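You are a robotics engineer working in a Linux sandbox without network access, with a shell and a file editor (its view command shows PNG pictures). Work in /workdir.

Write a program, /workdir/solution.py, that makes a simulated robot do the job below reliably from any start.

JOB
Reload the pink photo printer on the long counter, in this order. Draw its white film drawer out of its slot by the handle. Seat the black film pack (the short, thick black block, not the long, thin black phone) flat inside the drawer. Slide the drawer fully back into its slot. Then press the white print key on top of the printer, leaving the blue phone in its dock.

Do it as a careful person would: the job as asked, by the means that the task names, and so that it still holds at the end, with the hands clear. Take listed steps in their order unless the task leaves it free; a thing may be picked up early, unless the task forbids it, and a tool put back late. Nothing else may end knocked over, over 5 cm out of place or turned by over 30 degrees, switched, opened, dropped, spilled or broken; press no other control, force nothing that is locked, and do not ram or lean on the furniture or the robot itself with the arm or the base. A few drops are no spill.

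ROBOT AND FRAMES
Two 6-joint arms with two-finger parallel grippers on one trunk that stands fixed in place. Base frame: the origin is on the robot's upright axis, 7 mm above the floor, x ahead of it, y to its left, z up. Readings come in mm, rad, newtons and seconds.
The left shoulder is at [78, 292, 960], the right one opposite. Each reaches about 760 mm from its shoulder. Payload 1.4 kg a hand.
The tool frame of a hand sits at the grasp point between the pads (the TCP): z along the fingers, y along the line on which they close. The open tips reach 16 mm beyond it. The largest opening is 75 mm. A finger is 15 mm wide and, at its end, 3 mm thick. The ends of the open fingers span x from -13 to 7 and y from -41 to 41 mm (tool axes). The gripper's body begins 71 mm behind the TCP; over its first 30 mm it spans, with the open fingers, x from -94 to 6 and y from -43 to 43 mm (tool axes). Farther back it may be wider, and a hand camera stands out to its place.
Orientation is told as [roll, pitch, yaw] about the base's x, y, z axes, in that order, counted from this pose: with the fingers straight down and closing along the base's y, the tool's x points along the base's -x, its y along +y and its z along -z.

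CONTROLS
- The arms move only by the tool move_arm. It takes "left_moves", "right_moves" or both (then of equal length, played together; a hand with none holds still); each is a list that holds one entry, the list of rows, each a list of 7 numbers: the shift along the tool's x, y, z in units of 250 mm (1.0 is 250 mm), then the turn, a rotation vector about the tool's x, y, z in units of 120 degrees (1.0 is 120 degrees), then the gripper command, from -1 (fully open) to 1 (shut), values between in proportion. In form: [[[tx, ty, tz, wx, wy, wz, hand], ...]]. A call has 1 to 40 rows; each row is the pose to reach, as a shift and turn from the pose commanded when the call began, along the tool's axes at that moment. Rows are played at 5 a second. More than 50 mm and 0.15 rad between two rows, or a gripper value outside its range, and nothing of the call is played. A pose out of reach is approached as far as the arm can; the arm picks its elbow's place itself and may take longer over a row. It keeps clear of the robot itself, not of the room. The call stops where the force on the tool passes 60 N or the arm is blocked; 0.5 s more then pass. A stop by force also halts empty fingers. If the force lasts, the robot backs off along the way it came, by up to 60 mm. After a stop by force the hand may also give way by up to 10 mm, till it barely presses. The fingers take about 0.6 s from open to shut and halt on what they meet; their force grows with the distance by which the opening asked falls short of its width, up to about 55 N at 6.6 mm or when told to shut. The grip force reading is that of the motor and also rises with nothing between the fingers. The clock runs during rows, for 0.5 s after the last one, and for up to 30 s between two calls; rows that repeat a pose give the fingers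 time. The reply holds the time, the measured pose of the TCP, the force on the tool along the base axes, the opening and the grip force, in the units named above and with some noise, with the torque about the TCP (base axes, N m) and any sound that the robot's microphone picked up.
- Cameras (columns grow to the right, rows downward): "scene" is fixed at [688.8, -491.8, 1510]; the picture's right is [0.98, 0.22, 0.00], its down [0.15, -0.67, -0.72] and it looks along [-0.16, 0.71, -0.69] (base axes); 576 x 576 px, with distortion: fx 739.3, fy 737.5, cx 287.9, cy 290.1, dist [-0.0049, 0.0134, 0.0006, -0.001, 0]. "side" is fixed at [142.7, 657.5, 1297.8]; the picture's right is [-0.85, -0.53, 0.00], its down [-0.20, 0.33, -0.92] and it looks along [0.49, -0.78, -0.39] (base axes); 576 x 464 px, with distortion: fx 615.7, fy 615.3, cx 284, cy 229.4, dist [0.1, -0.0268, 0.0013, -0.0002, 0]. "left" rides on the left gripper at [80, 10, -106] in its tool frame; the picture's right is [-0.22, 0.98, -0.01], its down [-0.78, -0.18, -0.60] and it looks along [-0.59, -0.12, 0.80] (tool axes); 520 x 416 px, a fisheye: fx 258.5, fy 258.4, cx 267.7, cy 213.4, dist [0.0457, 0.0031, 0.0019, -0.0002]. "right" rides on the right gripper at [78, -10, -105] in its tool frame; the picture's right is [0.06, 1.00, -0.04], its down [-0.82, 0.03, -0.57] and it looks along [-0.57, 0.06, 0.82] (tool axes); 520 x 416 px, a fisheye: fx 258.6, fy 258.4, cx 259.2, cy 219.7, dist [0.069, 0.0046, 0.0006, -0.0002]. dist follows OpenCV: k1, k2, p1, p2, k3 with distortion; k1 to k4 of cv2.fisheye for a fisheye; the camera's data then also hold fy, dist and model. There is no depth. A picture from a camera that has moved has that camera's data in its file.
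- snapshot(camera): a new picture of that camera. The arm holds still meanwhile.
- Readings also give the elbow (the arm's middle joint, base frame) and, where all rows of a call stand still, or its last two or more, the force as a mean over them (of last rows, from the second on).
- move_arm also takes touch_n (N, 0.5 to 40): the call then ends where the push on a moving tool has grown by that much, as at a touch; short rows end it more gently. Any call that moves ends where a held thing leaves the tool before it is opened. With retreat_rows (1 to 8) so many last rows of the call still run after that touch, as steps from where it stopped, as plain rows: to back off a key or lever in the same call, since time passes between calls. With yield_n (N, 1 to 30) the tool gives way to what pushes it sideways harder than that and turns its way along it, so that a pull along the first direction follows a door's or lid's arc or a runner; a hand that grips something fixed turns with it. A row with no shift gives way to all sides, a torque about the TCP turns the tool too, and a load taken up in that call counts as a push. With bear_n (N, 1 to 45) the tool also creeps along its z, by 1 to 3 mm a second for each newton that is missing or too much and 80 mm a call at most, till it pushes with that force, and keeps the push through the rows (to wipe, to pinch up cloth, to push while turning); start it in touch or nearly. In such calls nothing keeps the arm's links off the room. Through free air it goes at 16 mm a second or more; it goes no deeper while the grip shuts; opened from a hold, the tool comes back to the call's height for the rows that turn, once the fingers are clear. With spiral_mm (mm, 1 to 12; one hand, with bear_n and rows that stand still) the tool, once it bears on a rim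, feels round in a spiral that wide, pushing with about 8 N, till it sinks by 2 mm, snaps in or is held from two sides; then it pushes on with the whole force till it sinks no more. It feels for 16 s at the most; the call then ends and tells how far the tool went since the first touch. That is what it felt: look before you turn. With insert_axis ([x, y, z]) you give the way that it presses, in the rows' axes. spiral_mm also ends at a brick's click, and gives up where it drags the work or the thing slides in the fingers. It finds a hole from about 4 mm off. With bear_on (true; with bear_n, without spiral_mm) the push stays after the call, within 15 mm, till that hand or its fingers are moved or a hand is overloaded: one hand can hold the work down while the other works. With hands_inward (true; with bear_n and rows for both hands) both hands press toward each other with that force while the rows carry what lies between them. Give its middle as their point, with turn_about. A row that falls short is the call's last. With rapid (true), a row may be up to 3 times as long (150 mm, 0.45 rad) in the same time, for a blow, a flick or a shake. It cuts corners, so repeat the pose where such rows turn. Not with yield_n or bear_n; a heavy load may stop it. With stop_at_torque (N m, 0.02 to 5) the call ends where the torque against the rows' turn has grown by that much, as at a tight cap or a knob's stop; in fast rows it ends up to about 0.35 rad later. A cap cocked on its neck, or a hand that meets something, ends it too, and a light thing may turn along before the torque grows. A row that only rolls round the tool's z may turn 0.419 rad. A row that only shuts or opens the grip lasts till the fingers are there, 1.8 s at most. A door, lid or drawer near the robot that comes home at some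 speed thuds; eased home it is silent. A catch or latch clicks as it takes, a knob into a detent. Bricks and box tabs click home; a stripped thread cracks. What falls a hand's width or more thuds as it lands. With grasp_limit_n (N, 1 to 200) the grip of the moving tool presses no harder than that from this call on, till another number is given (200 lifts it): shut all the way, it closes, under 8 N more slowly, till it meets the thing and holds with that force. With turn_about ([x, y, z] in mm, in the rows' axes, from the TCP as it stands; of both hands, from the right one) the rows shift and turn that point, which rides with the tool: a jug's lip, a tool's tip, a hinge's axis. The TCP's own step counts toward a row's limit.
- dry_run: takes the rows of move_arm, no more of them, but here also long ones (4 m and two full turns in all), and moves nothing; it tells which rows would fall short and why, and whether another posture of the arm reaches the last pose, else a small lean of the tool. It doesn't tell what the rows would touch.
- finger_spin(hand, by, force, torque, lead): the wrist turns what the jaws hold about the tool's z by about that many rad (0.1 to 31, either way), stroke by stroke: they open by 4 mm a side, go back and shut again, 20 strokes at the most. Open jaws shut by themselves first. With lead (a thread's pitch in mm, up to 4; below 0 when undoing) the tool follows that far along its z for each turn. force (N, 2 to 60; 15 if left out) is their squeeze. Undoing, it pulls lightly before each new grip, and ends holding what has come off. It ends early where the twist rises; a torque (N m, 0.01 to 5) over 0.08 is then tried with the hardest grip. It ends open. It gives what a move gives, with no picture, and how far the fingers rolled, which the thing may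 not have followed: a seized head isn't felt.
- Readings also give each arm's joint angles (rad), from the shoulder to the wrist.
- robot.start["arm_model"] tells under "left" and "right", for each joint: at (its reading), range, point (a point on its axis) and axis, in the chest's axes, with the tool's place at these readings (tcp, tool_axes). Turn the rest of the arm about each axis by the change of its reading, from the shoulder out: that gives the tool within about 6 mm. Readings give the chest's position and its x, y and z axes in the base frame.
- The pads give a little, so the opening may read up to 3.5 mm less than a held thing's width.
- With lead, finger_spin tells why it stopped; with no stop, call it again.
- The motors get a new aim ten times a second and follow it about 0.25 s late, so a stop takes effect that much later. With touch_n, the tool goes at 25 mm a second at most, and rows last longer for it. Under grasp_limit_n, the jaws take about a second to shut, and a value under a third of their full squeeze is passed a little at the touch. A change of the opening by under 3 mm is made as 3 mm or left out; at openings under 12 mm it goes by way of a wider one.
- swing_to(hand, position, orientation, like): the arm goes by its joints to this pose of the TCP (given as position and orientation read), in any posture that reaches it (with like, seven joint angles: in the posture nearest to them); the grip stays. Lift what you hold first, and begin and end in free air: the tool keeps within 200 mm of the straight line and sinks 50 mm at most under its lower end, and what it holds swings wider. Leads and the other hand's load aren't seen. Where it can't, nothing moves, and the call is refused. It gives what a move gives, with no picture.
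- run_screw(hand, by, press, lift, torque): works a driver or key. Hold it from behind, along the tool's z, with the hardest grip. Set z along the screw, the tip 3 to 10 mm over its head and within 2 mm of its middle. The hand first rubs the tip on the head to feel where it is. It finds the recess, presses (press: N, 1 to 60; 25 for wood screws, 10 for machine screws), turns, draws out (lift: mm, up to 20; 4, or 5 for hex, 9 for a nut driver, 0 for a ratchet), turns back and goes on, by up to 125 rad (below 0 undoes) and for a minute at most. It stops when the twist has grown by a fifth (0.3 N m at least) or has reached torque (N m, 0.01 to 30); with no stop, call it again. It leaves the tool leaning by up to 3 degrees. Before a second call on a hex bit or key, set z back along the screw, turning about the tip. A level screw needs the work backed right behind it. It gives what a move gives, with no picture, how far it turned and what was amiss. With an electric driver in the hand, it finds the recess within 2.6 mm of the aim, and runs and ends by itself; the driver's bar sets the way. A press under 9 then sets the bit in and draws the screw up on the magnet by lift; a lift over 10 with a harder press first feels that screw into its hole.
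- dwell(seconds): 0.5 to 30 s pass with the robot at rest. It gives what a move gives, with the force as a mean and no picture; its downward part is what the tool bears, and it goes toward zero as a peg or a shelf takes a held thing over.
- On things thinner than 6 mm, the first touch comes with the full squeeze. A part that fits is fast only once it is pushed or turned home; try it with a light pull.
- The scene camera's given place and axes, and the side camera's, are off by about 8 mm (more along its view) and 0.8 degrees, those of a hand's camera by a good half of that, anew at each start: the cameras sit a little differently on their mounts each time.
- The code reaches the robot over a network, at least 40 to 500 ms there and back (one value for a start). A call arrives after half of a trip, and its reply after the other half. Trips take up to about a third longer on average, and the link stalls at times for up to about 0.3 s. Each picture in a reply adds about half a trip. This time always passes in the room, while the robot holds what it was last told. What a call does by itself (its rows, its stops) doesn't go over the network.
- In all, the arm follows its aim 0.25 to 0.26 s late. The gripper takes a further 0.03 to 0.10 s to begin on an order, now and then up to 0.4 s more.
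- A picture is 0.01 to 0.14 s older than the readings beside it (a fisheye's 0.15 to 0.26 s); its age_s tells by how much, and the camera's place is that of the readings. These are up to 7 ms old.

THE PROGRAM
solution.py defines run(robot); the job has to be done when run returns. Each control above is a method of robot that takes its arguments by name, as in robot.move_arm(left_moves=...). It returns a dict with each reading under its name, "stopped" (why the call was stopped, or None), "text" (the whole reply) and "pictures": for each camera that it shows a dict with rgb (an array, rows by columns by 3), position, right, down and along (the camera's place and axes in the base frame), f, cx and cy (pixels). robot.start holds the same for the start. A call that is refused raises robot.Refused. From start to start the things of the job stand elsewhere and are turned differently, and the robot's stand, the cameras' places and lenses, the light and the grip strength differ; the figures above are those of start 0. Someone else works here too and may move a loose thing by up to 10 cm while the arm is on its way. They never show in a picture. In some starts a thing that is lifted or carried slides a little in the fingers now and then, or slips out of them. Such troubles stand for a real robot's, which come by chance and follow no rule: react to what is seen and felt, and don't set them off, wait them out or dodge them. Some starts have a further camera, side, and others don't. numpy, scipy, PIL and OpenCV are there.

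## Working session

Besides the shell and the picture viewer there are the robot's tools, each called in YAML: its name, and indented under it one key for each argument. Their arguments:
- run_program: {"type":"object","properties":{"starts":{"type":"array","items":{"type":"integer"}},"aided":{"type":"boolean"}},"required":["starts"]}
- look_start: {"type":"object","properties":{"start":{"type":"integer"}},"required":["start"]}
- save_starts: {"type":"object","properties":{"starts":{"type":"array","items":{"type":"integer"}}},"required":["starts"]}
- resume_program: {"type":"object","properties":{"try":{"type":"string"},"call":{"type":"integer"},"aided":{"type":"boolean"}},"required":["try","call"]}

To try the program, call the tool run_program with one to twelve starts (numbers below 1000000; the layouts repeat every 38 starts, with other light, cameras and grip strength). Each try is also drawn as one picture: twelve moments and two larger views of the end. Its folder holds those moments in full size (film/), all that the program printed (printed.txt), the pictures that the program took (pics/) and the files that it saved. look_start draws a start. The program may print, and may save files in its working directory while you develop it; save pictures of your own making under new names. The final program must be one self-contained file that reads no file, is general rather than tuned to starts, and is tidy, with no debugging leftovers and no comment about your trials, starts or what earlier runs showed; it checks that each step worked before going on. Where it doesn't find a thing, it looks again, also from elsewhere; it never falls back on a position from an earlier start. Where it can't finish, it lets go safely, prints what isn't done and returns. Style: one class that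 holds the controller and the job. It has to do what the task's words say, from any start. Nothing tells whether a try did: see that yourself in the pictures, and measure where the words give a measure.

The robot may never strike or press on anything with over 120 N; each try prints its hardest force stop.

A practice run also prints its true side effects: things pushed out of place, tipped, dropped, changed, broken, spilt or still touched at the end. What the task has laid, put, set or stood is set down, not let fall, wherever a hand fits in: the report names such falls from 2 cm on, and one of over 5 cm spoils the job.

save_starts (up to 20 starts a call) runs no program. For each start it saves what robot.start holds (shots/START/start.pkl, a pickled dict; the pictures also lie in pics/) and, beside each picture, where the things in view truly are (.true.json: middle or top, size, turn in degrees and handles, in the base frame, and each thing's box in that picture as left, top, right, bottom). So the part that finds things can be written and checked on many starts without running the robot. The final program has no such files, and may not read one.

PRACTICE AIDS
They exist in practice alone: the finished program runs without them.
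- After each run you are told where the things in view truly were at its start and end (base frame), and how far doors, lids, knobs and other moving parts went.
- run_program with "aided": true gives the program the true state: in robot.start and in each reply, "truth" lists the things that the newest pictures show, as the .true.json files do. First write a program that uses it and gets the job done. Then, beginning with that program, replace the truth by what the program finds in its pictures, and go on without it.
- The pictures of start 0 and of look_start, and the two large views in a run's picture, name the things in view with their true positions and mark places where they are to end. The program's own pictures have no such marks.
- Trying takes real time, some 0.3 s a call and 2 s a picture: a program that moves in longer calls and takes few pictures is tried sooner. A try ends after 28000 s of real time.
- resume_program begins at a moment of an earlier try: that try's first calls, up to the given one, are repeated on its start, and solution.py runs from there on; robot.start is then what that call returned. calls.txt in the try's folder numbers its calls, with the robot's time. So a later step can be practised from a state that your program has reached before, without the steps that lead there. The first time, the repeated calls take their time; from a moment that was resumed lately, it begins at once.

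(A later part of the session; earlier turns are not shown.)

```bash
cd /workdir && wc -l src/*.py dev/*.py && cat src/00_head.py src/10_model.py
```

```text
   116 src/00_head.py
    95 src/10_model.py
   374 src/40_see.py
   204 src/50_move.py
   413 src/60_job.py
   168 dev/aided1.py
    45 dev/base.py
     7 dev/build.py
    25 dev/cal.py
    21 dev/calf.py
    38 dev/calf2.py
    59 dev/calp.py
    56 dev/devtail.py
     5 dev/ed.py
    17 dev/herr.py
    40 dev/kin.py
    37 dev/lib0.py
    16 dev/mont.py
   105 dev/mot.py
    29 dev/resume.py
    15 dev/show.py
    23 dev/stiff.py
     9 dev/t1.py
    16 dev/tbrace.py
    11 dev/tkey.py
    16 dev/tplan.py
    29 dev/tsearch.py
    11 dev/tseat.py
    16 dev/tshow.py
    38 dev/vis.py
     8 dev/x1.py
  2062 total
"""Reload the photo printer: open its drawer, seat the film pack, shut the drawer, press PRINT.

The program keeps a tree of frames (counter, printer, drawer, pack, hands, cameras) with one
joint covariance. Each picture corrects it by a fit of solid models to the picture's edges, so
the hands are steered by where they are seen to be. Lengths are in mm, forces in N.
"""
import contextlib
import itertools

import cv2
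import numpy as np
from scipy.spatial.transform import Rotation

HANDS = ("left", "right")
OTHER = {"left": "right", "right": "left"}
inv = np.linalg.inv
norm = np.linalg.norm


def rot(vector):
    return Rotation.from_rotvec(vector).as_matrix()


def rotvec(matrix):
    return Rotation.from_matrix(matrix).as_rotvec()


def unit(v):
    return v / (norm(v, axis=-1, keepdims=True) + 1e-12)


def pose(position=(0, 0, 0), axes=np.eye(3)):
    T = np.eye(4)
    T[:3, :3], T[:3, 3] = axes, position
    return T


def shift(x=0, y=0, z=0):
    return pose((x, y, z))


def turn(x=0, y=0, z=0):
    """A turn by a rotation vector in degrees."""
    return pose(axes=rot(np.radians([x, y, z])))


def lean(heading, tilt, roll=0):
    """A hand whose fingers point `tilt` degrees off straight down, toward `heading`."""
    return turn(z=heading) @ turn(y=180 - tilt) @ turn(z=roll)


def apply(T, points):
    """Points moved by a pose, or by each of a stack of poses."""
    return np.atleast_2d(points) @ np.swapaxes(T[..., :3, :3], -1, -2) + T[..., None, :3, 3]


def blend(A, B, parts):
    """The poses at the given parts of the straight way from A to B."""
    T = np.tile(np.eye(4), (len(parts), 1, 1))
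    T[:, :3, 3] = A[:3, 3] + np.outer(parts, B[:3, 3] - A[:3, 3])
    T[:, :3, :3] = A[:3, :3] @ rot(np.outer(parts, rotvec(A[:3, :3].T @ B[:3, :3])))
    return T


def ease(A, B, pace):
    """Parts of the way from A to B, one a row, that start and end softly at `pace` mm a row."""
    distance, angle = gap(A, B)
    parts = np.linspace(0, 1, int(max(distance / pace, angle / 4.5, 1)) + 2)[1:]
    return parts * parts * (3 - 2 * parts)


def gap(A, B):
    """Distance (mm) and angle (degrees) between two poses."""
    D = inv(A) @ B
    return norm(D[:3, 3]), np.degrees(norm(rotvec(D[:3, :3])))


def cheapest(options):
    """Of tuples that begin with a cost, the one with the least."""
    return min(options, key=lambda option: option[0])


def box(xs, ys, zs):
    return np.array(list(itertools.product(xs, ys, zs)), float)


def fill(corners, count):
    """A lattice of points through a solid that is given by its eight corners."""
    steps = np.linspace(0, 1, count)
    return np.prod(1 - abs(box(steps, steps, steps)[:, None] - box((0, 1), (0, 1), (0, 1))), -1) @ corners


def project(picture, points):
    """Pixels of points that are given in the camera's axes."""
    x, y, z = np.moveaxis(points, -1, 0)
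    k = picture["dist"]
    if picture["model"] == "fisheye":
        r = np.hypot(x, y) + 1e-9
        angle = np.arctan2(r, z)
        scale = angle * np.polyval([*k[3::-1], 1], angle * angle) / r
        u, v = x * scale, y * scale
    else:
        z = np.maximum(z, np.hypot(x, y) + 1e-9)
        x, y = x / z, y / z
        r = x * x + y * y
        scale = 1 + r * (k[0] + r * (k[1] + r * k[4]))
        u = x * scale + 2 * k[2] * x * y + k[3] * (r + 2 * x * x)
        v = y * scale + 2 * k[3] * x * y + k[2] * (r + 2 * y * y)
    return np.stack([picture["f"] * u + picture["cx"], picture["fy"] * v + picture["cy"]], -1)


def sample(image, pixels):
    """Bilinear values at a 2-D array of pixels."""
    return cv2.remap(image, pixels.astype(np.float32), None, cv2.INTER_LINEAR)


# Rough colours; only the contrast between neighbours is used.
COLOURS = {"wood": (160, 122, 92), "room": (165, 155, 145), "pink": (215, 180, 165),
           "white": (232, 228, 220), "grey": (185, 178, 170), "blue": (50, 72, 150),
           "screen": (68, 67, 64), "black": (42, 40, 38), "finger": (72, 70, 67),
           "hull": (72, 70, 67)}
# Rows turn relative RGB steps into brightness and two weighted hues.
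OPPONENT = np.array([[0.33, 0.34, 0.33], [1.0, 0.0, -1.0], [0.7, -1.4, 0.7]], np.float32)

# The printer's frame lies on the counter under the middle of the slot, x pointing inward.
# The drawer's frame is the same when shut; the pack's lies in its middle, x along its length.
PACK = box((-46, 46), (-32, 32), (-9, 9))
SOLIDS = [
    ("printer", "pink", box((0, 199), (-69.3, 69.3), (41, 61.7))),
    ("printer", "pink", box((0, 199), (51.7, 69.3), (0, 41))),
    ("printer", "pink", box((0, 199), (-69.3, -51.7), (0, 41))),
    ("printer", "pink", box((0, 199), (-51.7, 51.7), (0, 9))),
    ("printer", "black", box((1.5, 190), (-51.7, 51.7), (35.4, 41))),
    ("printer", "white", box((32.7, 188), (-17.5, 62.6), (61.7, 66.5))),
    ("printer", "blue", box((35.7, 184.3), (-11, 57), (61.7, 71))),
    ("printer", "screen", box((40.2, 179.5), (-10, 54.6), (71, 71.2))),
    ("printer", "white", box((23, 37), (-57.2, -35.7), (61.7, 66.5))),
    ("printer", "grey", box((95, 164), (-145, -69.3), (0, 30))),
    ("drawer", "white", box((-1, 4), (-48, 48), (9.3, 35.4))),
    ("drawer", "white", box((4, 115), (45, 48), (9.3, 35.4))),
    ("drawer", "white", box((4, 115), (-48, -45), (9.3, 35.4))),
    ("drawer", "white", box((112, 115), (-45, 45), (9.3, 35.4))),
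    ("drawer", "white", box((4, 112), (-45, 45), (9.3, 13))),
    ("drawer", "white", box((-23.8, -18.6), (-27.3, 27.3), (21.3, 26.5))),
    ("drawer", "white", box((-20, -1), (26.6, 31.8), (21.3, 26.5))),
    ("drawer", "white", box((-20, -1), (-31.8, -26.6), (21.3, 26.5))),
    ("pack", "black", PACK),
]
# Cross-sections of a finger in tool axes: z, its span in x, its span in y from the pad's face.
FINGER = [(18, (2, 4), (0, 3.5)), (10, (-11.3, 6), (0, 4)), (-9, (-24.3, 7), (0, 6.2)),
          (-42, (-45.6, 7), (0, 19.5))]
# The rest of the hand only hides things: its edges are not fitted.
FINGER_ROOT = [(-42, (-52, 8), (0, 27)), (-74, (-94, 8), (0, 27))]
HULL = [box((-94, 8), (-50, 50), (-101, -66)), box((-110, -12), (-33, 33), (-240, -101))]
EDGES = np.array([(i, i | bit) for bit in (1, 2, 4) for i in range(8) if not i & bit])
FACES = np.array([[i for i in range(8) if i & bit == side] for bit in (1, 2, 4)
                  for side in (0, bit)])

# What is searched for: its frames, the height at which its top view is matched, its headings.
THINGS = {"printer": (("printer", "drawer"), 66, range(-30, 31, 10)),
          "pack": (("pack",), 11, range(-90, 90, 15))}
SEARCH_AREA = ((340, 1100), (-560, 560))
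CELL = 4
COUNTER_GUESS = 800
COUNTER_REACH = 360

OPEN, AJAR, TIP = 75, 24, 15
DRAWER_TRAVEL = 110
HANDLE, KEY = shift(-20.5, 0, 24), (32, -46.3, 66)
CORNERS = {"left": (11, 58, 62), "right": (11, -58, 62)}
SEAT_HEIGHT, RIM_HEIGHT = 22, 35.4
# In the printer's frame: bare counter for laying the pack down, and the places of other gear.
SPARE_PLACES = [shift(-175, y, 9) @ turn(z=heading) for heading in (0, -25, 25) for y in (-130, 130, -170, 170)]
KEEP_OUT = [box((-60, 400), (-900, -330), (0, 100)), box((-40, 400), (380, 900), (0, 100))]
SURROUNDINGS = ("counter", "printer", "drawer", "pack")
HAND_CAMERA = box((-15, 15), (-15, 15), (-26, 1))
# In the drawer's frame: the pack lying flat, and leaning on each of the four walls.
SEATED = shift(58, 0, SEAT_HEIGHT)
LEANING = [shift(35, 0, 35) @ turn(y=17), shift(66, 0, 34) @ turn(y=-15),
           shift(56, 24, 34) @ turn(x=24), shift(56, -24, 34) @ turn(x=-24)]

SIDE = {"left": 1, "right": -1}
PARK = {hand: shift(340, 410 * side, 1010) @ lean(20 * side, 5) for hand, side in SIDE.items()}
VIEWS = {hand: [shift(x, y * side, z) @ lean(heading * side, 35)
                for x, y, z, heading in ((490, 170, 1010, -12), (540, 30, 1000, -20), (450, 230, 1020, 5))]
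         for hand, side in SIDE.items()}
JOINTS = [0, 1, 3, 4, 5, 6]
ELBOW, LEAST_BEND = 2, 0.36
# How far each joint trails its aim by friction (rad), and its stiffness (N mm / rad).
FRICTION = np.array([0.004, 0.014, 0.010, 0.009, 0.005, 0.007])
STIFFNESS = np.array([80, 80, 80, 10, 10, 10]) * 1000.0
PACK_WEIGHT = 0.6
# An arm counts as blocked if a joint is held farther than this from its aim (rad).
MOST_DEFLECTION = 0.33


class Reloader:
    """The controller and the job."""

    def __init__(self, robot):
        self.robot, self.last = robot, dict(robot.start)
        self.random = np.random.default_rng(0)
        self.arms = {hand: self.arm_model(hand) for hand in HANDS}
        self.commanded = {hand: self.reading(hand) for hand in HANDS}
        self.aim = {hand: self.joints(hand) for hand in HANDS}
        self.load = {hand: np.zeros(6) for hand in HANDS}
        self.opening = dict.fromkeys(HANDS, OPEN)
        self.heard = ""
        self.drawer_force, self.needs_steadying = 1.5, False
        self.start_frames()
```

```bash
cd /workdir && cat src/50_move.py
```

```text
    # ---------------------------------------------------------------- the arms

    def reading(self, hand):
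        axes = Rotation.from_euler("xyz", self.last[hand + "_orientation"]).as_matrix()
        return pose(self.last[hand + "_position"], axes) @ lean(0, 0)

    def joints(self, hand):
        return np.array(self.last[hand + "_joint angles"], float)[JOINTS]

    def width(self, hand):
        return self.last[hand + "_gripper_width"]

    def arm_model(self, hand):
        chest = pose(self.last["chest position"], rot(rotvec(np.transpose(self.last["chest axes"]))))
        model = {key: np.array(value, float) for key, value in self.last["arm_model"][hand].items()}
        low, high = (model["range"][JOINTS] + [0.05, -0.05]).T
        low[ELBOW] = LEAST_BEND
        return {"at": model["at"][JOINTS], "low": low, "high": high,
                "point": apply(chest, model["point"][JOINTS]),
                "axis": unit(model["axis"][JOINTS] @ chest[:3, :3].T),
                "tool": chest @ pose(model["tcp"], rot(rotvec(model["tool_axes"].T)))}

    def forward(self, hand, angles):
        """The tool's poses as they would be read, and the Jacobians, for rows of joint angles."""
        arm, axes, points = self.arms[hand], [], []
        T = np.tile(np.eye(4), (len(angles), 1, 1))
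        step = T.copy()
        for angle, axis, point in zip((angles - arm["at"]).T, arm["axis"], arm["point"]):
            axes.append(T[:, :3, :3] @ axis)
            points.append(apply(T, point)[:, 0])
            step[:, :3, :3] = rot(np.outer(angle, axis))
            step[:, :3, 3] = point - step[:, :3, :3] @ point
            T = T @ step
        T, axes, points = T @ arm["tool"], np.stack(axes, 1), np.stack(points, 1)
        return T, np.swapaxes(np.concatenate([np.cross(axes, T[:, None, :3, 3] - points), axes], 2), 1, 2)

    def corrected(self, hand, poses, sign=1):
        """True poses for read ones; with sign -1, the readings at which true poses are reached."""
        error, poses = self.local[hand + " arm"], np.array(poses)
        poses[..., :3, 3] += sign * error[:3, 3]
        poses[..., :3, :3] = (error[:3, :3] if sign > 0 else error[:3, :3].T) @ poses[..., :3, :3]
        return poses

    def solve(self, hand, goals):
        """Joint angles for true poses of the hand, and by how many mm each falls short."""
        arm, goals = self.arms[hand], self.corrected(hand, goals, -1)
        angles = np.tile([0, 0.9, 1.2, 0.6, 1.57, 0], (len(goals), 1))
        lever = np.repeat([1, 150], 3)
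        for _ in range(30):
            T, J = self.forward(hand, angles)
            error = np.c_[goals[:, :3, 3] - T[:, :3, 3],
                          rotvec(goals[:, :3, :3] @ np.swapaxes(T[:, :3, :3], 1, 2))] * lever
            miss = norm(error, axis=1)
            if miss.max() < 0.01:
                break
            Jt = np.swapaxes(J, 1, 2) * lever
            damped = Jt @ np.swapaxes(Jt, 1, 2) + np.eye(6) * (1 + 100 * miss)[:, None, None]
            step = np.linalg.solve(damped, Jt @ error[..., None])[..., 0]
            angles = np.clip(angles + np.clip(step, -0.5, 0.5), arm["low"], arm["high"])
        return angles, miss

    def strain(self, hand, goals):
        """The cost of poses: under 1 at ease, a few near full stretch, over 10 out of reach."""
        arm, (angles, miss) = self.arms[hand], self.solve(hand, goals)
        spare = np.minimum(angles - arm["low"], arm["high"] - angles)
        return 5 * miss + 4 * np.sum(np.maximum(1 - spare / 0.45, 0) ** 2, 1)

    def hand_points(self, hand, opening):
        """Points all over a hand, its camera and what it holds, in tool axes."""
        points = [fill(solid[2], 4) for solid in self.hand_solids(hand, opening)]
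        points.append(apply(self.local[hand + " camera"], fill(HAND_CAMERA, 4)))
        if self.parent["pack"] == hand:
            points.append(apply(self.local["pack"], fill(PACK, 5)))
        return np.concatenate(points)

    def clearance(self, poses, points, frames=SURROUNDINGS):
        """For each pose, how near the points that ride with it come to the frames' solids."""
        points = apply(np.array(poses), points)
        nearest = np.full(points.shape[:-1], 1e3)
        boxes = [(frame, corners) for frame, _, corners in SOLIDS
                 if frame in frames and self.parent[frame] not in HANDS]
        boxes += [(hand, corners) for hand in HANDS if hand in frames for corners in HULL]
        if "counter" in frames:
            nearest = points[..., 2] - self.world("counter")[2, 3]
            boxes += [("printer", corners) for corners in KEEP_OUT]
        inside = {frame: apply(inv(self.world(frame)), points) for frame in {b[0] for b in boxes}}
        for frame, corners in boxes:
            beyond = np.maximum(corners.min(0) - inside[frame], inside[frame] - corners.max(0))
            nearest = np.minimum(nearest, norm(np.maximum(beyond, 0), axis=-1) + np.minimum(beyond.max(-1), 0))
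        return nearest.min(-1)

    def play(self, hand, aims, **options):
        """Send the joints through the aims; returns whether the arm went all the way."""
        before, rows, went = self.reading(hand), [self.commanded[hand]], True
        for T in self.forward(hand, np.array([*aims, aims[-1]]))[0]:
            distance, angle = gap(rows[-1], T)
            rows += list(blend(rows[-1], T, np.linspace(0, 1, int(max(distance / 48, angle / 8)) + 2)[1:]))
        for first in range(1, len(rows), 40):
            steps = inv(rows[first - 1]) @ np.array(rows[first:first + 40])
            moves = np.c_[steps[:, :3, 3] / 250, rotvec(steps[:, :3, :3]) / np.radians(120),
                          np.full(len(steps), 1 - 2 * self.opening[hand] / OPEN)]
            self.last.update(self.robot.move_arm(**{hand + "_moves": [moves.tolist()]}, **options))
            self.heard += "".join(line for line in self.last["text"].splitlines() if "heard" in line)
            went = not self.last["stopped"] and "as far as the arm can" not in self.last["text"]
            if not went:
                break
        self.commanded[hand], self.aim[hand] = rows[-1], aims[-1]
        if not went:
            self.take_stock(hand)
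        distance, angle = gap(before, self.reading(hand))
        way = np.sqrt(distance + 2 * angle)
        self.doubt(hand + " arm", 0.8 + 0.25 * way, 0.15 + 0.035 * way)
        return went

    def take_stock(self, hand):
        """After a call that ended early, make the pose at which the arm stands the commanded one."""
        with contextlib.suppress(self.robot.Refused):
            self.last.update(self.robot.swing_to(
                hand=hand, position=list(self.last[hand + "_position"]),
                orientation=list(self.last[hand + "_orientation"]), like=list(self.last[hand + "_joint angles"])))
        self.commanded[hand], self.aim[hand] = self.reading(hand), self.joints(hand)

    def follow(self, hand, path, push=(0, 0, 0), **options):
        """Go through rows of joint angles, aiming ahead by the friction, the load and the push."""
        force = np.add(push, (0, 0, PACK_WEIGHT * (self.parent["pack"] == hand)))
        loads = force @ self.forward(hand, path)[1][:, :3] / STIFFNESS
        loads /= max(abs(loads).max() / MOST_DEFLECTION, 1)
        lead = np.clip(self.aim[hand] - self.load[hand] - self.joints(hand), -1.3 * FRICTION, 1.3 * FRICTION)
        aims = []
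        for angles, step, load in zip(path, np.diff([self.joints(hand), *path], axis=0), loads):
            lead = lead + (np.sign(step) * FRICTION - lead) * np.minimum(abs(step) / 0.006, 1)
            aims.append(angles + lead + load)
        self.load[hand] = loads[-1]
        return self.play(hand, aims, **options)

    def glide(self, hand, goal, pace=8, push=(0, 0, 0)):
        """Move the hand along a straight line."""
        start = self.world(hand)
        return self.follow(hand, self.solve(hand, blend(start, goal, ease(start, goal, pace)))[0], push)

    def trim(self, hand, goal, within=1.8, tries=4):
        """Take out the rest of the position's error with as few joints as will do."""
        for _ in range(tries):
            error = goal[:3, 3] - self.world(hand)[:3, 3]
            if norm(error) < within:
                return
            error *= min(1, 12 / norm(error))
            angles, options = self.joints(hand), []
            J = self.forward(hand, angles[None])[1][0]
            lead = self.aim[hand] - self.load[hand] - angles
            for used in itertools.product((0, 1), repeat=5):
                A = J * [*used, 0]
                stiff = 80 ** 2 * A[3:].T @ A[3:] + 25 ** 2 * np.eye(6)
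                step = np.linalg.solve(A[:3].T @ A[:3] + stiff, A[:3].T @ error)
                slack = np.sign(step) * np.maximum(0.8 * FRICTION - np.sign(step) * lead, 0)
                cost = (norm(error - A[:3] @ step) ** 2 + step @ stiff @ step
                        + norm(0.12 * slack * norm(J[:3], axis=0)) ** 2)
                options.append((cost, step + slack))
            self.play(hand, [self.aim[hand] + cheapest(options)[1]] * 2)

    def travel(self, hand, goal):
        """Move the hand through free air, as low as keeps it clear of everything."""
        start, options = self.world(hand), []
        points = self.hand_points(hand, max(self.opening[hand], self.width(hand)))
        margin, frames = 16 if self.parent["pack"] == hand else 25, (*SURROUNDINGS, OTHER[hand])
        for rise in (None, 0, 12, 30, 60, 100):
            stops = [start, goal]
            if rise is not None:
                height = min(max(start[2, 3], goal[2, 3]), self.world("counter")[2, 3] + 90) + rise
                stops[1:1] = [shift(z=height - T[2, 3]) @ T for T in stops if T[2, 3] < height - 5]
            angles = [self.joints(hand), *self.solve(hand, stops[1:])[0]]
            path = np.concatenate([a + np.outer(ease(A, B, 24), b - a)
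                                   for a, b, A, B in zip(angles, angles[1:], stops, stops[1:])])
            poses = self.corrected(hand, self.forward(hand, path)[0])
            wanted = np.min([self.clearance(T, points, frames) + 0.25 * norm(poses[:, :3, 3] - T[:3, 3], axis=1)
                             for T in (start, poses[-1])], 0)
            options.append((np.min(self.clearance(poses, points, frames) - np.minimum(wanted, margin)), path))
            if options[-1][0] > -3:
                break
        self.note("travel", hand, goal[:3, 3], [round(o[0]) for o in options])  #DEV
        return self.follow(hand, max(options, key=lambda option: option[0])[1])

    def steer(self, hand, thing, goal, within=2.5):
        """Bring the hand to goal() by its camera; returns False if the thing isn't where it was."""
        for _ in range(3):
            distance, angle = gap(self.world(hand), goal())
            if distance > 9 or angle > 3:
                self.glide(hand, goal(), 10)
            self.trim(hand, goal(), within * 0.7)
            if thing not in self.look(hand):
                return False
            if gap(self.world(hand), goal())[0] < within:
                break
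        self.note("steer", gap(self.world(hand), goal()))  #DEV
        return gap(self.world(hand), goal())[0] < 10

    def grip(self, hand, opening, **options):
        """Set the fingers while the arm stands still and pushes on nothing."""
        self.opening[hand] = opening
        self.follow(hand, np.tile(self.joints(hand), (2 if opening else 6, 1)), **options)

    def park(self, hand):
        if gap(self.world(hand), PARK[hand])[0] > 40:
            self.travel(hand, PARK[hand])
```

```bash
cd /workdir && cat src/60_job.py
```

```text
    # ---------------------------------------------------------------- finding things

    def fixed_cameras(self):
        return [camera for camera in ("scene", "side") if camera in self.robot.start["pictures"]]

    def pictures_all_round(self):
        """Pictures from the fixed cameras and then from the hands, at one place after another."""
        for camera in self.fixed_cameras():
            yield camera, self.snapshot(camera)
        for views in zip(*VIEWS.values()):
            for hand, view in zip(HANDS, views):
                self.park(OTHER[hand])
                self.travel(hand, view)
                for camera in (hand, "scene"):
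                    yield camera, self.snapshot(camera)

    def find(self, thing, at_hand=()):
        for camera, picture in itertools.chain(at_hand, self.pictures_all_round()):
            if self.sees_printer(camera, picture) and thing == "printer":
                return
            if self.search(camera, picture, thing):
                return
        raise RuntimeError(f"the {thing} is nowhere to be seen")

    def survey(self):
        """Find the printer and the pack, and learn where the hands and their cameras truly are."""
        pictures = {camera: dict(picture) for camera, picture in self.robot.start["pictures"].items()}
        for hand in HANDS:
            self.fit(hand, pictures[hand], (hand,), 0.55)
        for thing in THINGS:
            self.find(thing, [(camera, pictures[camera]) for camera in self.fixed_cameras()])
        for camera in self.fixed_cameras():
            self.sees_printer(camera, pictures[camera])
        for hand in sorted(HANDS, key=lambda hand: abs(self.reading(hand)[1, 3])):
            self.travel(hand, VIEWS[hand][0])
            picture = self.snapshot(hand)
            self.fit(hand, picture, (hand,), 0.45)
            self.sees_printer(hand, picture)
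            self.sees_pack(hand, picture)

    # ---------------------------------------------------------------- planning

    def plan_handle(self):
        """The hand for the drawer, and its pose on the handle in the drawer's frame."""
        # Beside a hand that steadies the printer, it has to come more from its own side.
        swings, aside = ((46,), 9) if self.needs_steadying else ((12, 19, 26), 0)
        options, angles = [], np.array(list(itertools.product(range(36, 63, 2), swings)))
        for hand, side in SIDE.items():
            grips = np.array([HANDLE @ shift(y=aside * side) @ lean(0, tilt, 90 * side) @ turn(y=-swing)
                              @ shift(z=-7) for tilt, swing in angles])
            cost = self.strain(hand, self.world("printer") @ shift(4) @ grips)
            cost += np.sum(((angles - (44, 15)) / (12, 20)) ** 2, 1)
            options += [(c, hand, grip) for c, grip in zip(cost, grips)]
        return cheapest(options)[1:]

    def plan_touch(self, tips, tilts, hands=HANDS, heading=None):
        """The hand, and its axes, for reaching the points with shut fingertips."""
        options = []
        for hand in hands:
            x, y = (tips[0] - self.arms[hand]["point"][0])[:2]
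            farthest = np.degrees(np.arctan2(y, x)) - 8 * SIDE[hand]
            leans = np.array([lean(heading or farthest, tilt, 90 * SIDE[hand]) for tilt in tilts])
            poses = np.array([shift(*tip) @ shift(z=10) @ leans @ shift(z=-TIP) for tip in tips])
            cost = self.strain(hand, poses.reshape(-1, 4, 4)).reshape(len(tips), -1).max(0)
            room = self.clearance(poses, self.hand_points(hand, 0)).min(0)
            cost += ((tilts - tilts[0]) / 30) ** 2 + np.maximum(5 - room, 0)
            options += [(c, hand, axes) for c, axes in zip(cost, leans)]
        self.note("touch", min(o[0] for o in options))  #DEV
        return cheapest(options)[1:]

    def grip_costs(self, hand, places, grips, opening):
        """The cost of holding the pack at each of the places with each of the grips."""
        poses = np.array(places)[:, None] @ grips
        cost = self.strain(hand, (shift(z=15) @ poses).reshape(-1, 4, 4)).reshape(poses.shape[:2])
        fair = cost < 20
        if fair.any():
            points = self.hand_points(hand, opening)
            room = np.minimum(self.clearance(poses[fair], points, ("printer", "drawer")),
                              self.clearance(poses[fair], points[points[:, 2] < 0], ("counter",)) - 3)
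            cost[fair] += 0.4 * np.maximum(4 - room, 0) ** 2
        return cost

    @staticmethod
    def pack_grips(tilts, offsets, banks=(0,)):
        """Poses of the hand across the pack's width, in the pack's frame, and how awkward each is."""
        grips, costs = [], []
        for tilt, offset, bank in itertools.product(tilts, offsets, banks):
            axes = turn(x=bank) @ lean(0, tilt)
            lowest = apply(axes, box((-8, 7), (-36, 36), [16]))[:, 2].min()
            grips.append(shift(offset, 0, -6.5 - lowest) @ axes)
            costs.append(((tilt - 25) / 30) ** 2 + (offset / 28) ** 4 + (bank / 6) ** 2)
        return np.array(grips), np.array(costs)

    def seat(self, pitch=0):
        """The pack's pose in the open part of the drawer, its far end raised by pitch degrees."""
        middle = 2 + self.drawn_out() / 2
        return self.world("drawer") @ shift(middle - 46, 0, SEAT_HEIGHT - 9) @ turn(y=-pitch) @ shift(46, 0, 9)

    def plan_loading(self, places):
        """For each place of the pack: the cost, hand, end, grip and pitch of loading it from there."""
        grips, awkward = self.pack_grips(range(22, 55, 4), (-15, -22, -29))
        pitches, options, present = np.array([0, 4, 8]), [[] for _ in places], self.belief()
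        self.expect_drawer(DRAWER_TRAVEL - 1, 0)
        for hand in HANDS:
            there = self.grip_costs(hand, [self.seat(pitch) for pitch in pitches], grips, 64)
            there += (pitches[:, None] / 6) ** 2
            for flip in (turn(), turn(z=180)):
                here = self.grip_costs(hand, np.array(places) @ flip, grips, OPEN)
                for choice, costs in zip(options, here + there.min(0) + awkward):
                    i = costs.argmin()
                    choice.append((costs[i], hand, flip, grips[i], pitches[there[:, i].argmin()]))
        self.believe(present)
        return [cheapest(choice) for choice in options]

    def plan_transfer(self, places, drawbacks):
        """The cost, hand, end, grip and place of carrying the pack to one of the places."""
        grips, awkward = self.pack_grips(range(-15, 50, 10), (-25, -12, 0), (-8, 0, 8))
        pack, options = self.world("pack"), []
        drawbacks = drawbacks + [gap(pack, place)[0] / 150 for place in places]
        for hand in HANDS:
            there = self.grip_costs(hand, places, grips, OPEN) + drawbacks[:, None]
            for flip in (turn(), turn(z=180)):
                costs = self.grip_costs(hand, [pack @ flip], grips, OPEN)[0] + there.min(0) + awkward
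                i = costs.argmin()
                options.append((costs[i], hand, flip, grips[i], places[there[:, i].argmin()]))
        return cheapest(options)

    def pack_in_the_way(self):
        """Whether the drawer, or the hand that draws it, would run into the pack."""
        hand, grip = self.plan_handle()
        points = np.r_[apply(grip, self.hand_points(hand, AJAR)), fill(box((-24, 0), (-52, 52), (9, 35)), 6)]
        poses = [self.world("printer") @ shift(-x) for x in np.linspace(0, DRAWER_TRAVEL + 5, 8)]
        return self.clearance(poses, points, ("pack",)).min() < 8

    # ---------------------------------------------------------------- the pack

    def holds_pack(self, hand):
        return 57 < self.width(hand) < 70

    def pick(self, hand, flip, grip):
        """Take the pack and lift it a little; returns whether it is in the hand."""
        self.local["pack"] = self.local["pack"] @ flip
        self.doubt("pack", (4, 4, 0))
        planned = self.world("pack")
        self.park(OTHER[hand])
        self.opening[hand] = OPEN
        self.travel(hand, shift(z=65) @ planned @ shift(-15) @ grip)
        if "pack" not in self.look(hand) or gap(planned, self.world("pack"))[0] > 20:
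            return False
        if not self.steer(hand, "pack", lambda: shift(z=27) @ self.world("pack") @ grip):
            return False
        self.glide(hand, self.world("pack") @ grip, 6)
        self.trim(hand, self.world("pack") @ grip, 2.5, 2)
        self.note("at pack", (inv(self.world("pack")) @ self.world(hand))[:3, 3] - grip[:3, 3])  #DEV
        if self.world(hand)[2, 3] - (self.world("pack") @ grip)[2, 3] < 7:
            self.grip(hand, 0, grasp_limit_n=35)
        if self.holds_pack(hand):
            held = inv(self.world(hand)) @ self.world("pack")
            squared = rot(np.cross(held[:3, 1], (0, 1, 0))) @ held[:3, :3]
            self.put("pack", hand, self.world(hand) @ pose(held[:3, 3] * [1, 0, 1], squared), 1, 1)
        else:
            self.grip(hand, OPEN)
        self.glide(hand, shift(z=28) @ self.world(hand))
        return self.still_held(hand)

    def still_held(self, hand):
        if self.parent["pack"] == hand and not self.holds_pack(hand):
            self.put("pack", "counter", self.lying(self.world("pack"), 9), (10, 10, 0), (0, 0, 8))
        return self.parent["pack"] == hand

    def lying(self, T, height):
        """The pose T laid level at a height over the counter."""
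        heading = np.degrees(np.arctan2(T[1, 0], T[0, 0]))
        return shift(*T[:2, 3], self.world("counter")[2, 3] + height) @ turn(z=heading)

    def let_go(self, hand, support, height, opening=OPEN):
        """Open the hand round the pack that rests on its support, and lift the fingers clear."""
        self.put("pack", support, self.lying(self.world("pack"), height), (3, 3, 0), (0, 0, 3))
        self.grip(hand, opening)
        self.glide(hand, shift(z=40) @ self.world(hand), 6)

    def holding_over(self, place, grip, height):
        """The hand's pose that has the pack at a height over its place, however it sits in the grip."""
        goal = place @ grip
        wanted, held = apply(place, PACK), apply(goal @ self.local["pack"], PACK)
        return shift(*(wanted - held).mean(0)[:2], wanted[:, 2].min() - held[:, 2].min() + height) @ goal

    def lay_down(self, hand, place, grip):
        self.travel(hand, self.holding_over(place, grip, 22))
        if self.still_held(hand):
            self.check_hold(hand)
            self.glide(hand, self.holding_over(place, grip, 0), 5)
            self.let_go(hand, "counter", 9)

    def touch(self, hand, axes, thing, spot):
        """Bring the shut fingertips onto a spot of a thing; returns that pose, None if it is gone."""
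        def over(height):
            return shift(*apply(self.world(thing), spot)[0]) @ shift(z=height) @ axes @ shift(z=-TIP)

        self.park(OTHER[hand])
        self.opening[hand] = 0
        self.travel(hand, over(35) @ shift(z=-25))
        if thing not in self.look(hand) or not self.steer(hand, thing, lambda: over(14), 3):
            return None
        self.glide(hand, over(2), 3)
        return over(0)

    def lift_off(self, hand):
        self.glide(hand, shift(z=45) @ self.world(hand) @ shift(z=-10))

    def drag(self, target):
        """Slide the pack toward a point, with the fingertips resting on its top."""
        top = apply(self.world("pack"), (0, 0, 9))[0]
        hand, axes = self.plan_touch([top, np.r_[target[:2], top[2]]], np.arange(20, 61, 4))
        on_top = self.touch(hand, axes, "pack", (0, 0, 9))
        if on_top is not None:
            way = np.r_[target[:2] - self.world("pack")[:2, 3], 0]
            self.glide(hand, on_top, push=(0, 0, -3))
            self.glide(hand, shift(*way) @ on_top, 6, unit(way) + (0, 0, -3))
            self.put("pack", "counter", shift(*way) @ self.world("pack"), (10, 10, 0), (0, 0, 8))
            self.grip(hand, 0)
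            self.lift_off(hand)
        return hand

    def check_on_pack(self, hand):
        if "pack" not in self.look(hand):
            self.find("pack", [(hand, self.snapshot(hand))])

    def ready_pack(self):
        """Shift the pack till it is out of the drawer's way and can be loaded; returns that plan."""
        for _ in range(6):
            pack = self.world("pack")
            places = [self.world("printer") @ place for place in SPARE_PLACES]
            loading, *others = self.plan_loading([pack, *places])
            costs = np.array([plan[0] for plan in others])
            self.note("ready", loading[0], costs.min(), self.pack_in_the_way())  #DEV
            if loading[0] < costs.min() + 3 and (self.drawn_out() > 100 or not self.pack_in_the_way()):
                return loading[1:]
            cost, hand, flip, grip, place = self.plan_transfer(places, costs - costs.min())
            self.note("transfer", cost, hand, grip[:3, 3], np.degrees(np.arccos(-grip[2, 2])))  #DEV
            if cost > 8:
                hand = self.drag(min(places, key=lambda place: gap(place, pack)[0])[:3, 3])
            elif self.pick(hand, flip, grip):
                self.lay_down(hand, place, grip)
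            self.check_on_pack(hand)
        raise RuntimeError("the pack can't be brought to where it can be loaded")

    def lower_into_drawer(self, hand, grip, pitch):
        def over(height):
            return self.holding_over(self.seat(pitch), grip, height)

        self.travel(hand, over(40))
        if self.still_held(hand):
            self.check_hold(hand)
        for height in (36, 22, 10):
            if not self.still_held(hand):
                return
            self.steer(hand, "printer", lambda: over(height))
        self.glide(hand, over(0), 4)
        self.let_go(hand, "drawer", SEAT_HEIGHT, 72)

    def seated(self, hand):
        """Look into the drawer from above and tell whether the pack lies flat in it."""
        self.travel(hand, self.seat() @ shift(-50, 0, 100) @ lean(0, 38))
        picture = self.snapshot(hand)
        return self.sees_printer(hand, picture) and self.shows_pack_seated(hand, picture)

    # ---------------------------------------------------------------- the steps of the job

    def steady_printer(self, hand):
        """Lean the fingertips on the printer's near corner, so that it can't slide."""
        printer = self.lying(self.world("printer"), 0)
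        heading = np.degrees(rotvec(printer[:3, :3])[2]) - 42 * SIDE[hand]
        axes = self.plan_touch(apply(printer, CORNERS[hand]), np.arange(50, 83, 2), [hand], heading)[1]
        on_corner = self.touch(hand, axes, "printer", CORNERS[hand])
        if on_corner is not None:
            for force in (2, 12):
                self.glide(hand, on_corner, 3, (0, 0, -force))

    def take_handle(self, hand, grip):
        def before(distance):
            return self.world("drawer") @ grip @ shift(z=-distance)

        self.opening[hand] = AJAR
        self.travel(hand, shift(z=25) @ before(50))
        if "printer" not in self.look(hand) or not self.steer(hand, "printer", lambda: before(22)):
            return False
        self.glide(hand, before(0), 6)
        self.trim(hand, before(0), 2.5, 2)
        self.note("at handle", (inv(before(0)) @ self.world(hand))[:3, 3])  #DEV
        self.grip(hand, 0, grasp_limit_n=200)
        return True

    def printer_in_scene(self):
        """The printer's pose as the scene camera sees it now, which no give of the arms affects."""
        self.sees_printer("scene", self.snapshot("scene"))
        return inv(self.world("scene camera")) @ self.world("printer")

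    def haul(self, hand, distance, force, stood):
        """Move the held handle inward; returns the hand's lag, and how far the printer has slid."""
        inward, start = self.world("printer")[:3, 0], self.world(hand)
        self.glide(hand, shift(*inward * distance) @ start, 3, inward * np.sign(distance) * force)
        moved = (self.world(hand) - start)[:3, 3] @ inward
        self.expect_drawer(self.drawn_out() - moved, 3)
        # Whatever part of the way the drawer did not slide, the printer did.
        share = np.zeros(len(self.cov))
        share[[self.span("printer").start, self.span("drawer").start]] = moved / 2, -moved / 2
        self.cov += np.outer(share, share)
        self.doubt("printer", (1, 2, 0), (0, 0, 1.5))
        self.doubt(hand + " arm", 2, 0.5)
        slid = (inv(stood) @ self.printer_in_scene())[0, 3]
        self.look(hand)
        self.note("haul", distance, force, "lag", abs(distance) - abs(moved), "slid", slid, "out", self.drawn_out())  #DEV
        return abs(distance) - abs(moved), slid

    def stroke_drawer(self, hand, target, within):
        """Move the held handle in short strokes; stop if the printer turns out to need steadying."""
        stood, steadied = self.printer_in_scene(), self.needs_steadying
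        for length in [12] + [25] * 8:
            rest = self.drawn_out() - target
            lag, slid = self.haul(hand, np.sign(rest) * min(abs(rest) + 2.5, length), self.drawer_force, stood)
            if abs(self.drawn_out() - target) < within or not 2.5 < self.width(hand) < 12:
                return
            self.drawer_force = np.clip(self.drawer_force + 0.5 * lag, 1, 13)
            self.needs_steadying |= abs(slid) > 6 or self.drawer_force > 4.5
            if abs(slid) > (12 if steadied else 6):
                self.haul(hand, -slid, 4, stood)
                return
            if self.needs_steadying and not steadied:
                return

    def slide_drawer(self, target, within):
        """Move the drawer by its handle till it is seen to be drawn out as far as the target."""
        for attempt in range(6):
            if abs(self.drawn_out() - target) < within + 0.3 * attempt:
                return
            (hand, grip), steadied = self.plan_handle(), self.needs_steadying
            if steadied:
                self.steady_printer(OTHER[hand])
            else:
                self.park(OTHER[hand])
            if self.take_handle(hand, grip):
                self.stroke_drawer(hand, target, 0.6 * within)
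                self.grip(hand, AJAR - 4)
                self.glide(hand, self.world(hand) @ shift(z=-35))
                self.doubt("drawer", (3, 0, 0))
            if steadied:
                self.lift_off(OTHER[hand])
            if "printer" not in self.look(hand):
                self.find("printer")
        raise RuntimeError(f"the drawer stays {self.drawn_out():.0f} mm out")

    def open_drawer(self):
        self.ready_pack()
        self.slide_drawer(DRAWER_TRAVEL, 4.5)

    def seat_pack(self):
        for _ in range(8):
            hand, flip, grip, pitch = self.ready_pack()
            self.note("load", hand, grip[:3, 3], np.degrees(np.arccos(-grip[2, 2])), pitch)  #DEV
            if self.pick(hand, flip, grip):
                self.lower_into_drawer(hand, grip, pitch)
                if self.seated(hand):
                    self.put("pack", "drawer", self.seat(), 0, 0)
                    return
            self.check_on_pack(hand)
        raise RuntimeError("the pack won't go into the drawer")

    def shut_drawer(self):
        self.slide_drawer(0, 1.3)

    def press_key(self):
        for _ in range(3):
            hand, axes = self.plan_touch(apply(self.world("printer"), KEY), np.arange(40, 77, 2))
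            self.heard = ""
            on_key = self.touch(hand, axes, "printer", KEY)
            if on_key is None:
                self.find("printer")
                continue
            for force in (1, 2.5, 4.5, 7, 10, 14, 18):
                clicked = "click" in self.heard
                self.glide(hand, on_key, 3, (0, 0, -force))
                self.note("key", force, (inv(self.world("printer")) @ self.world(hand) @ shift(z=TIP))[:3, 3] - KEY, self.heard)  #DEV
                if clicked and force > 4:
                    break
            self.lift_off(hand)
            if "click" in self.heard:
                return
        raise RuntimeError("the key didn't click")

    def withdraw(self):
        """Put down what is held and take both hands away."""
        for hand in sorted(HANDS, key=lambda hand: -self.reading(hand)[0, 3]):
            if self.still_held(hand):
                self.lay_down(hand, self.world("printer") @ SPARE_PLACES[hand == "left"], inv(self.local["pack"]))
            self.park(hand)

    def run(self):
        steps = [("find the printer and the pack", self.survey), ("draw out the drawer", self.open_drawer),
                 ("seat the film pack", self.seat_pack), ("shut the drawer", self.shut_drawer),
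                 ("press the print key", self.press_key)]
        try:
            while steps:
                steps[0][1]()
                print("Done:", steps.pop(0)[0])
        except (RuntimeError, self.robot.Refused) as trouble:
            print(f"Not done: {', '.join(name for name, _ in steps)} ({trouble})")
        with contextlib.suppress(self.robot.Refused):
            self.withdraw()


def run(robot):
    Reloader(robot).run()
```

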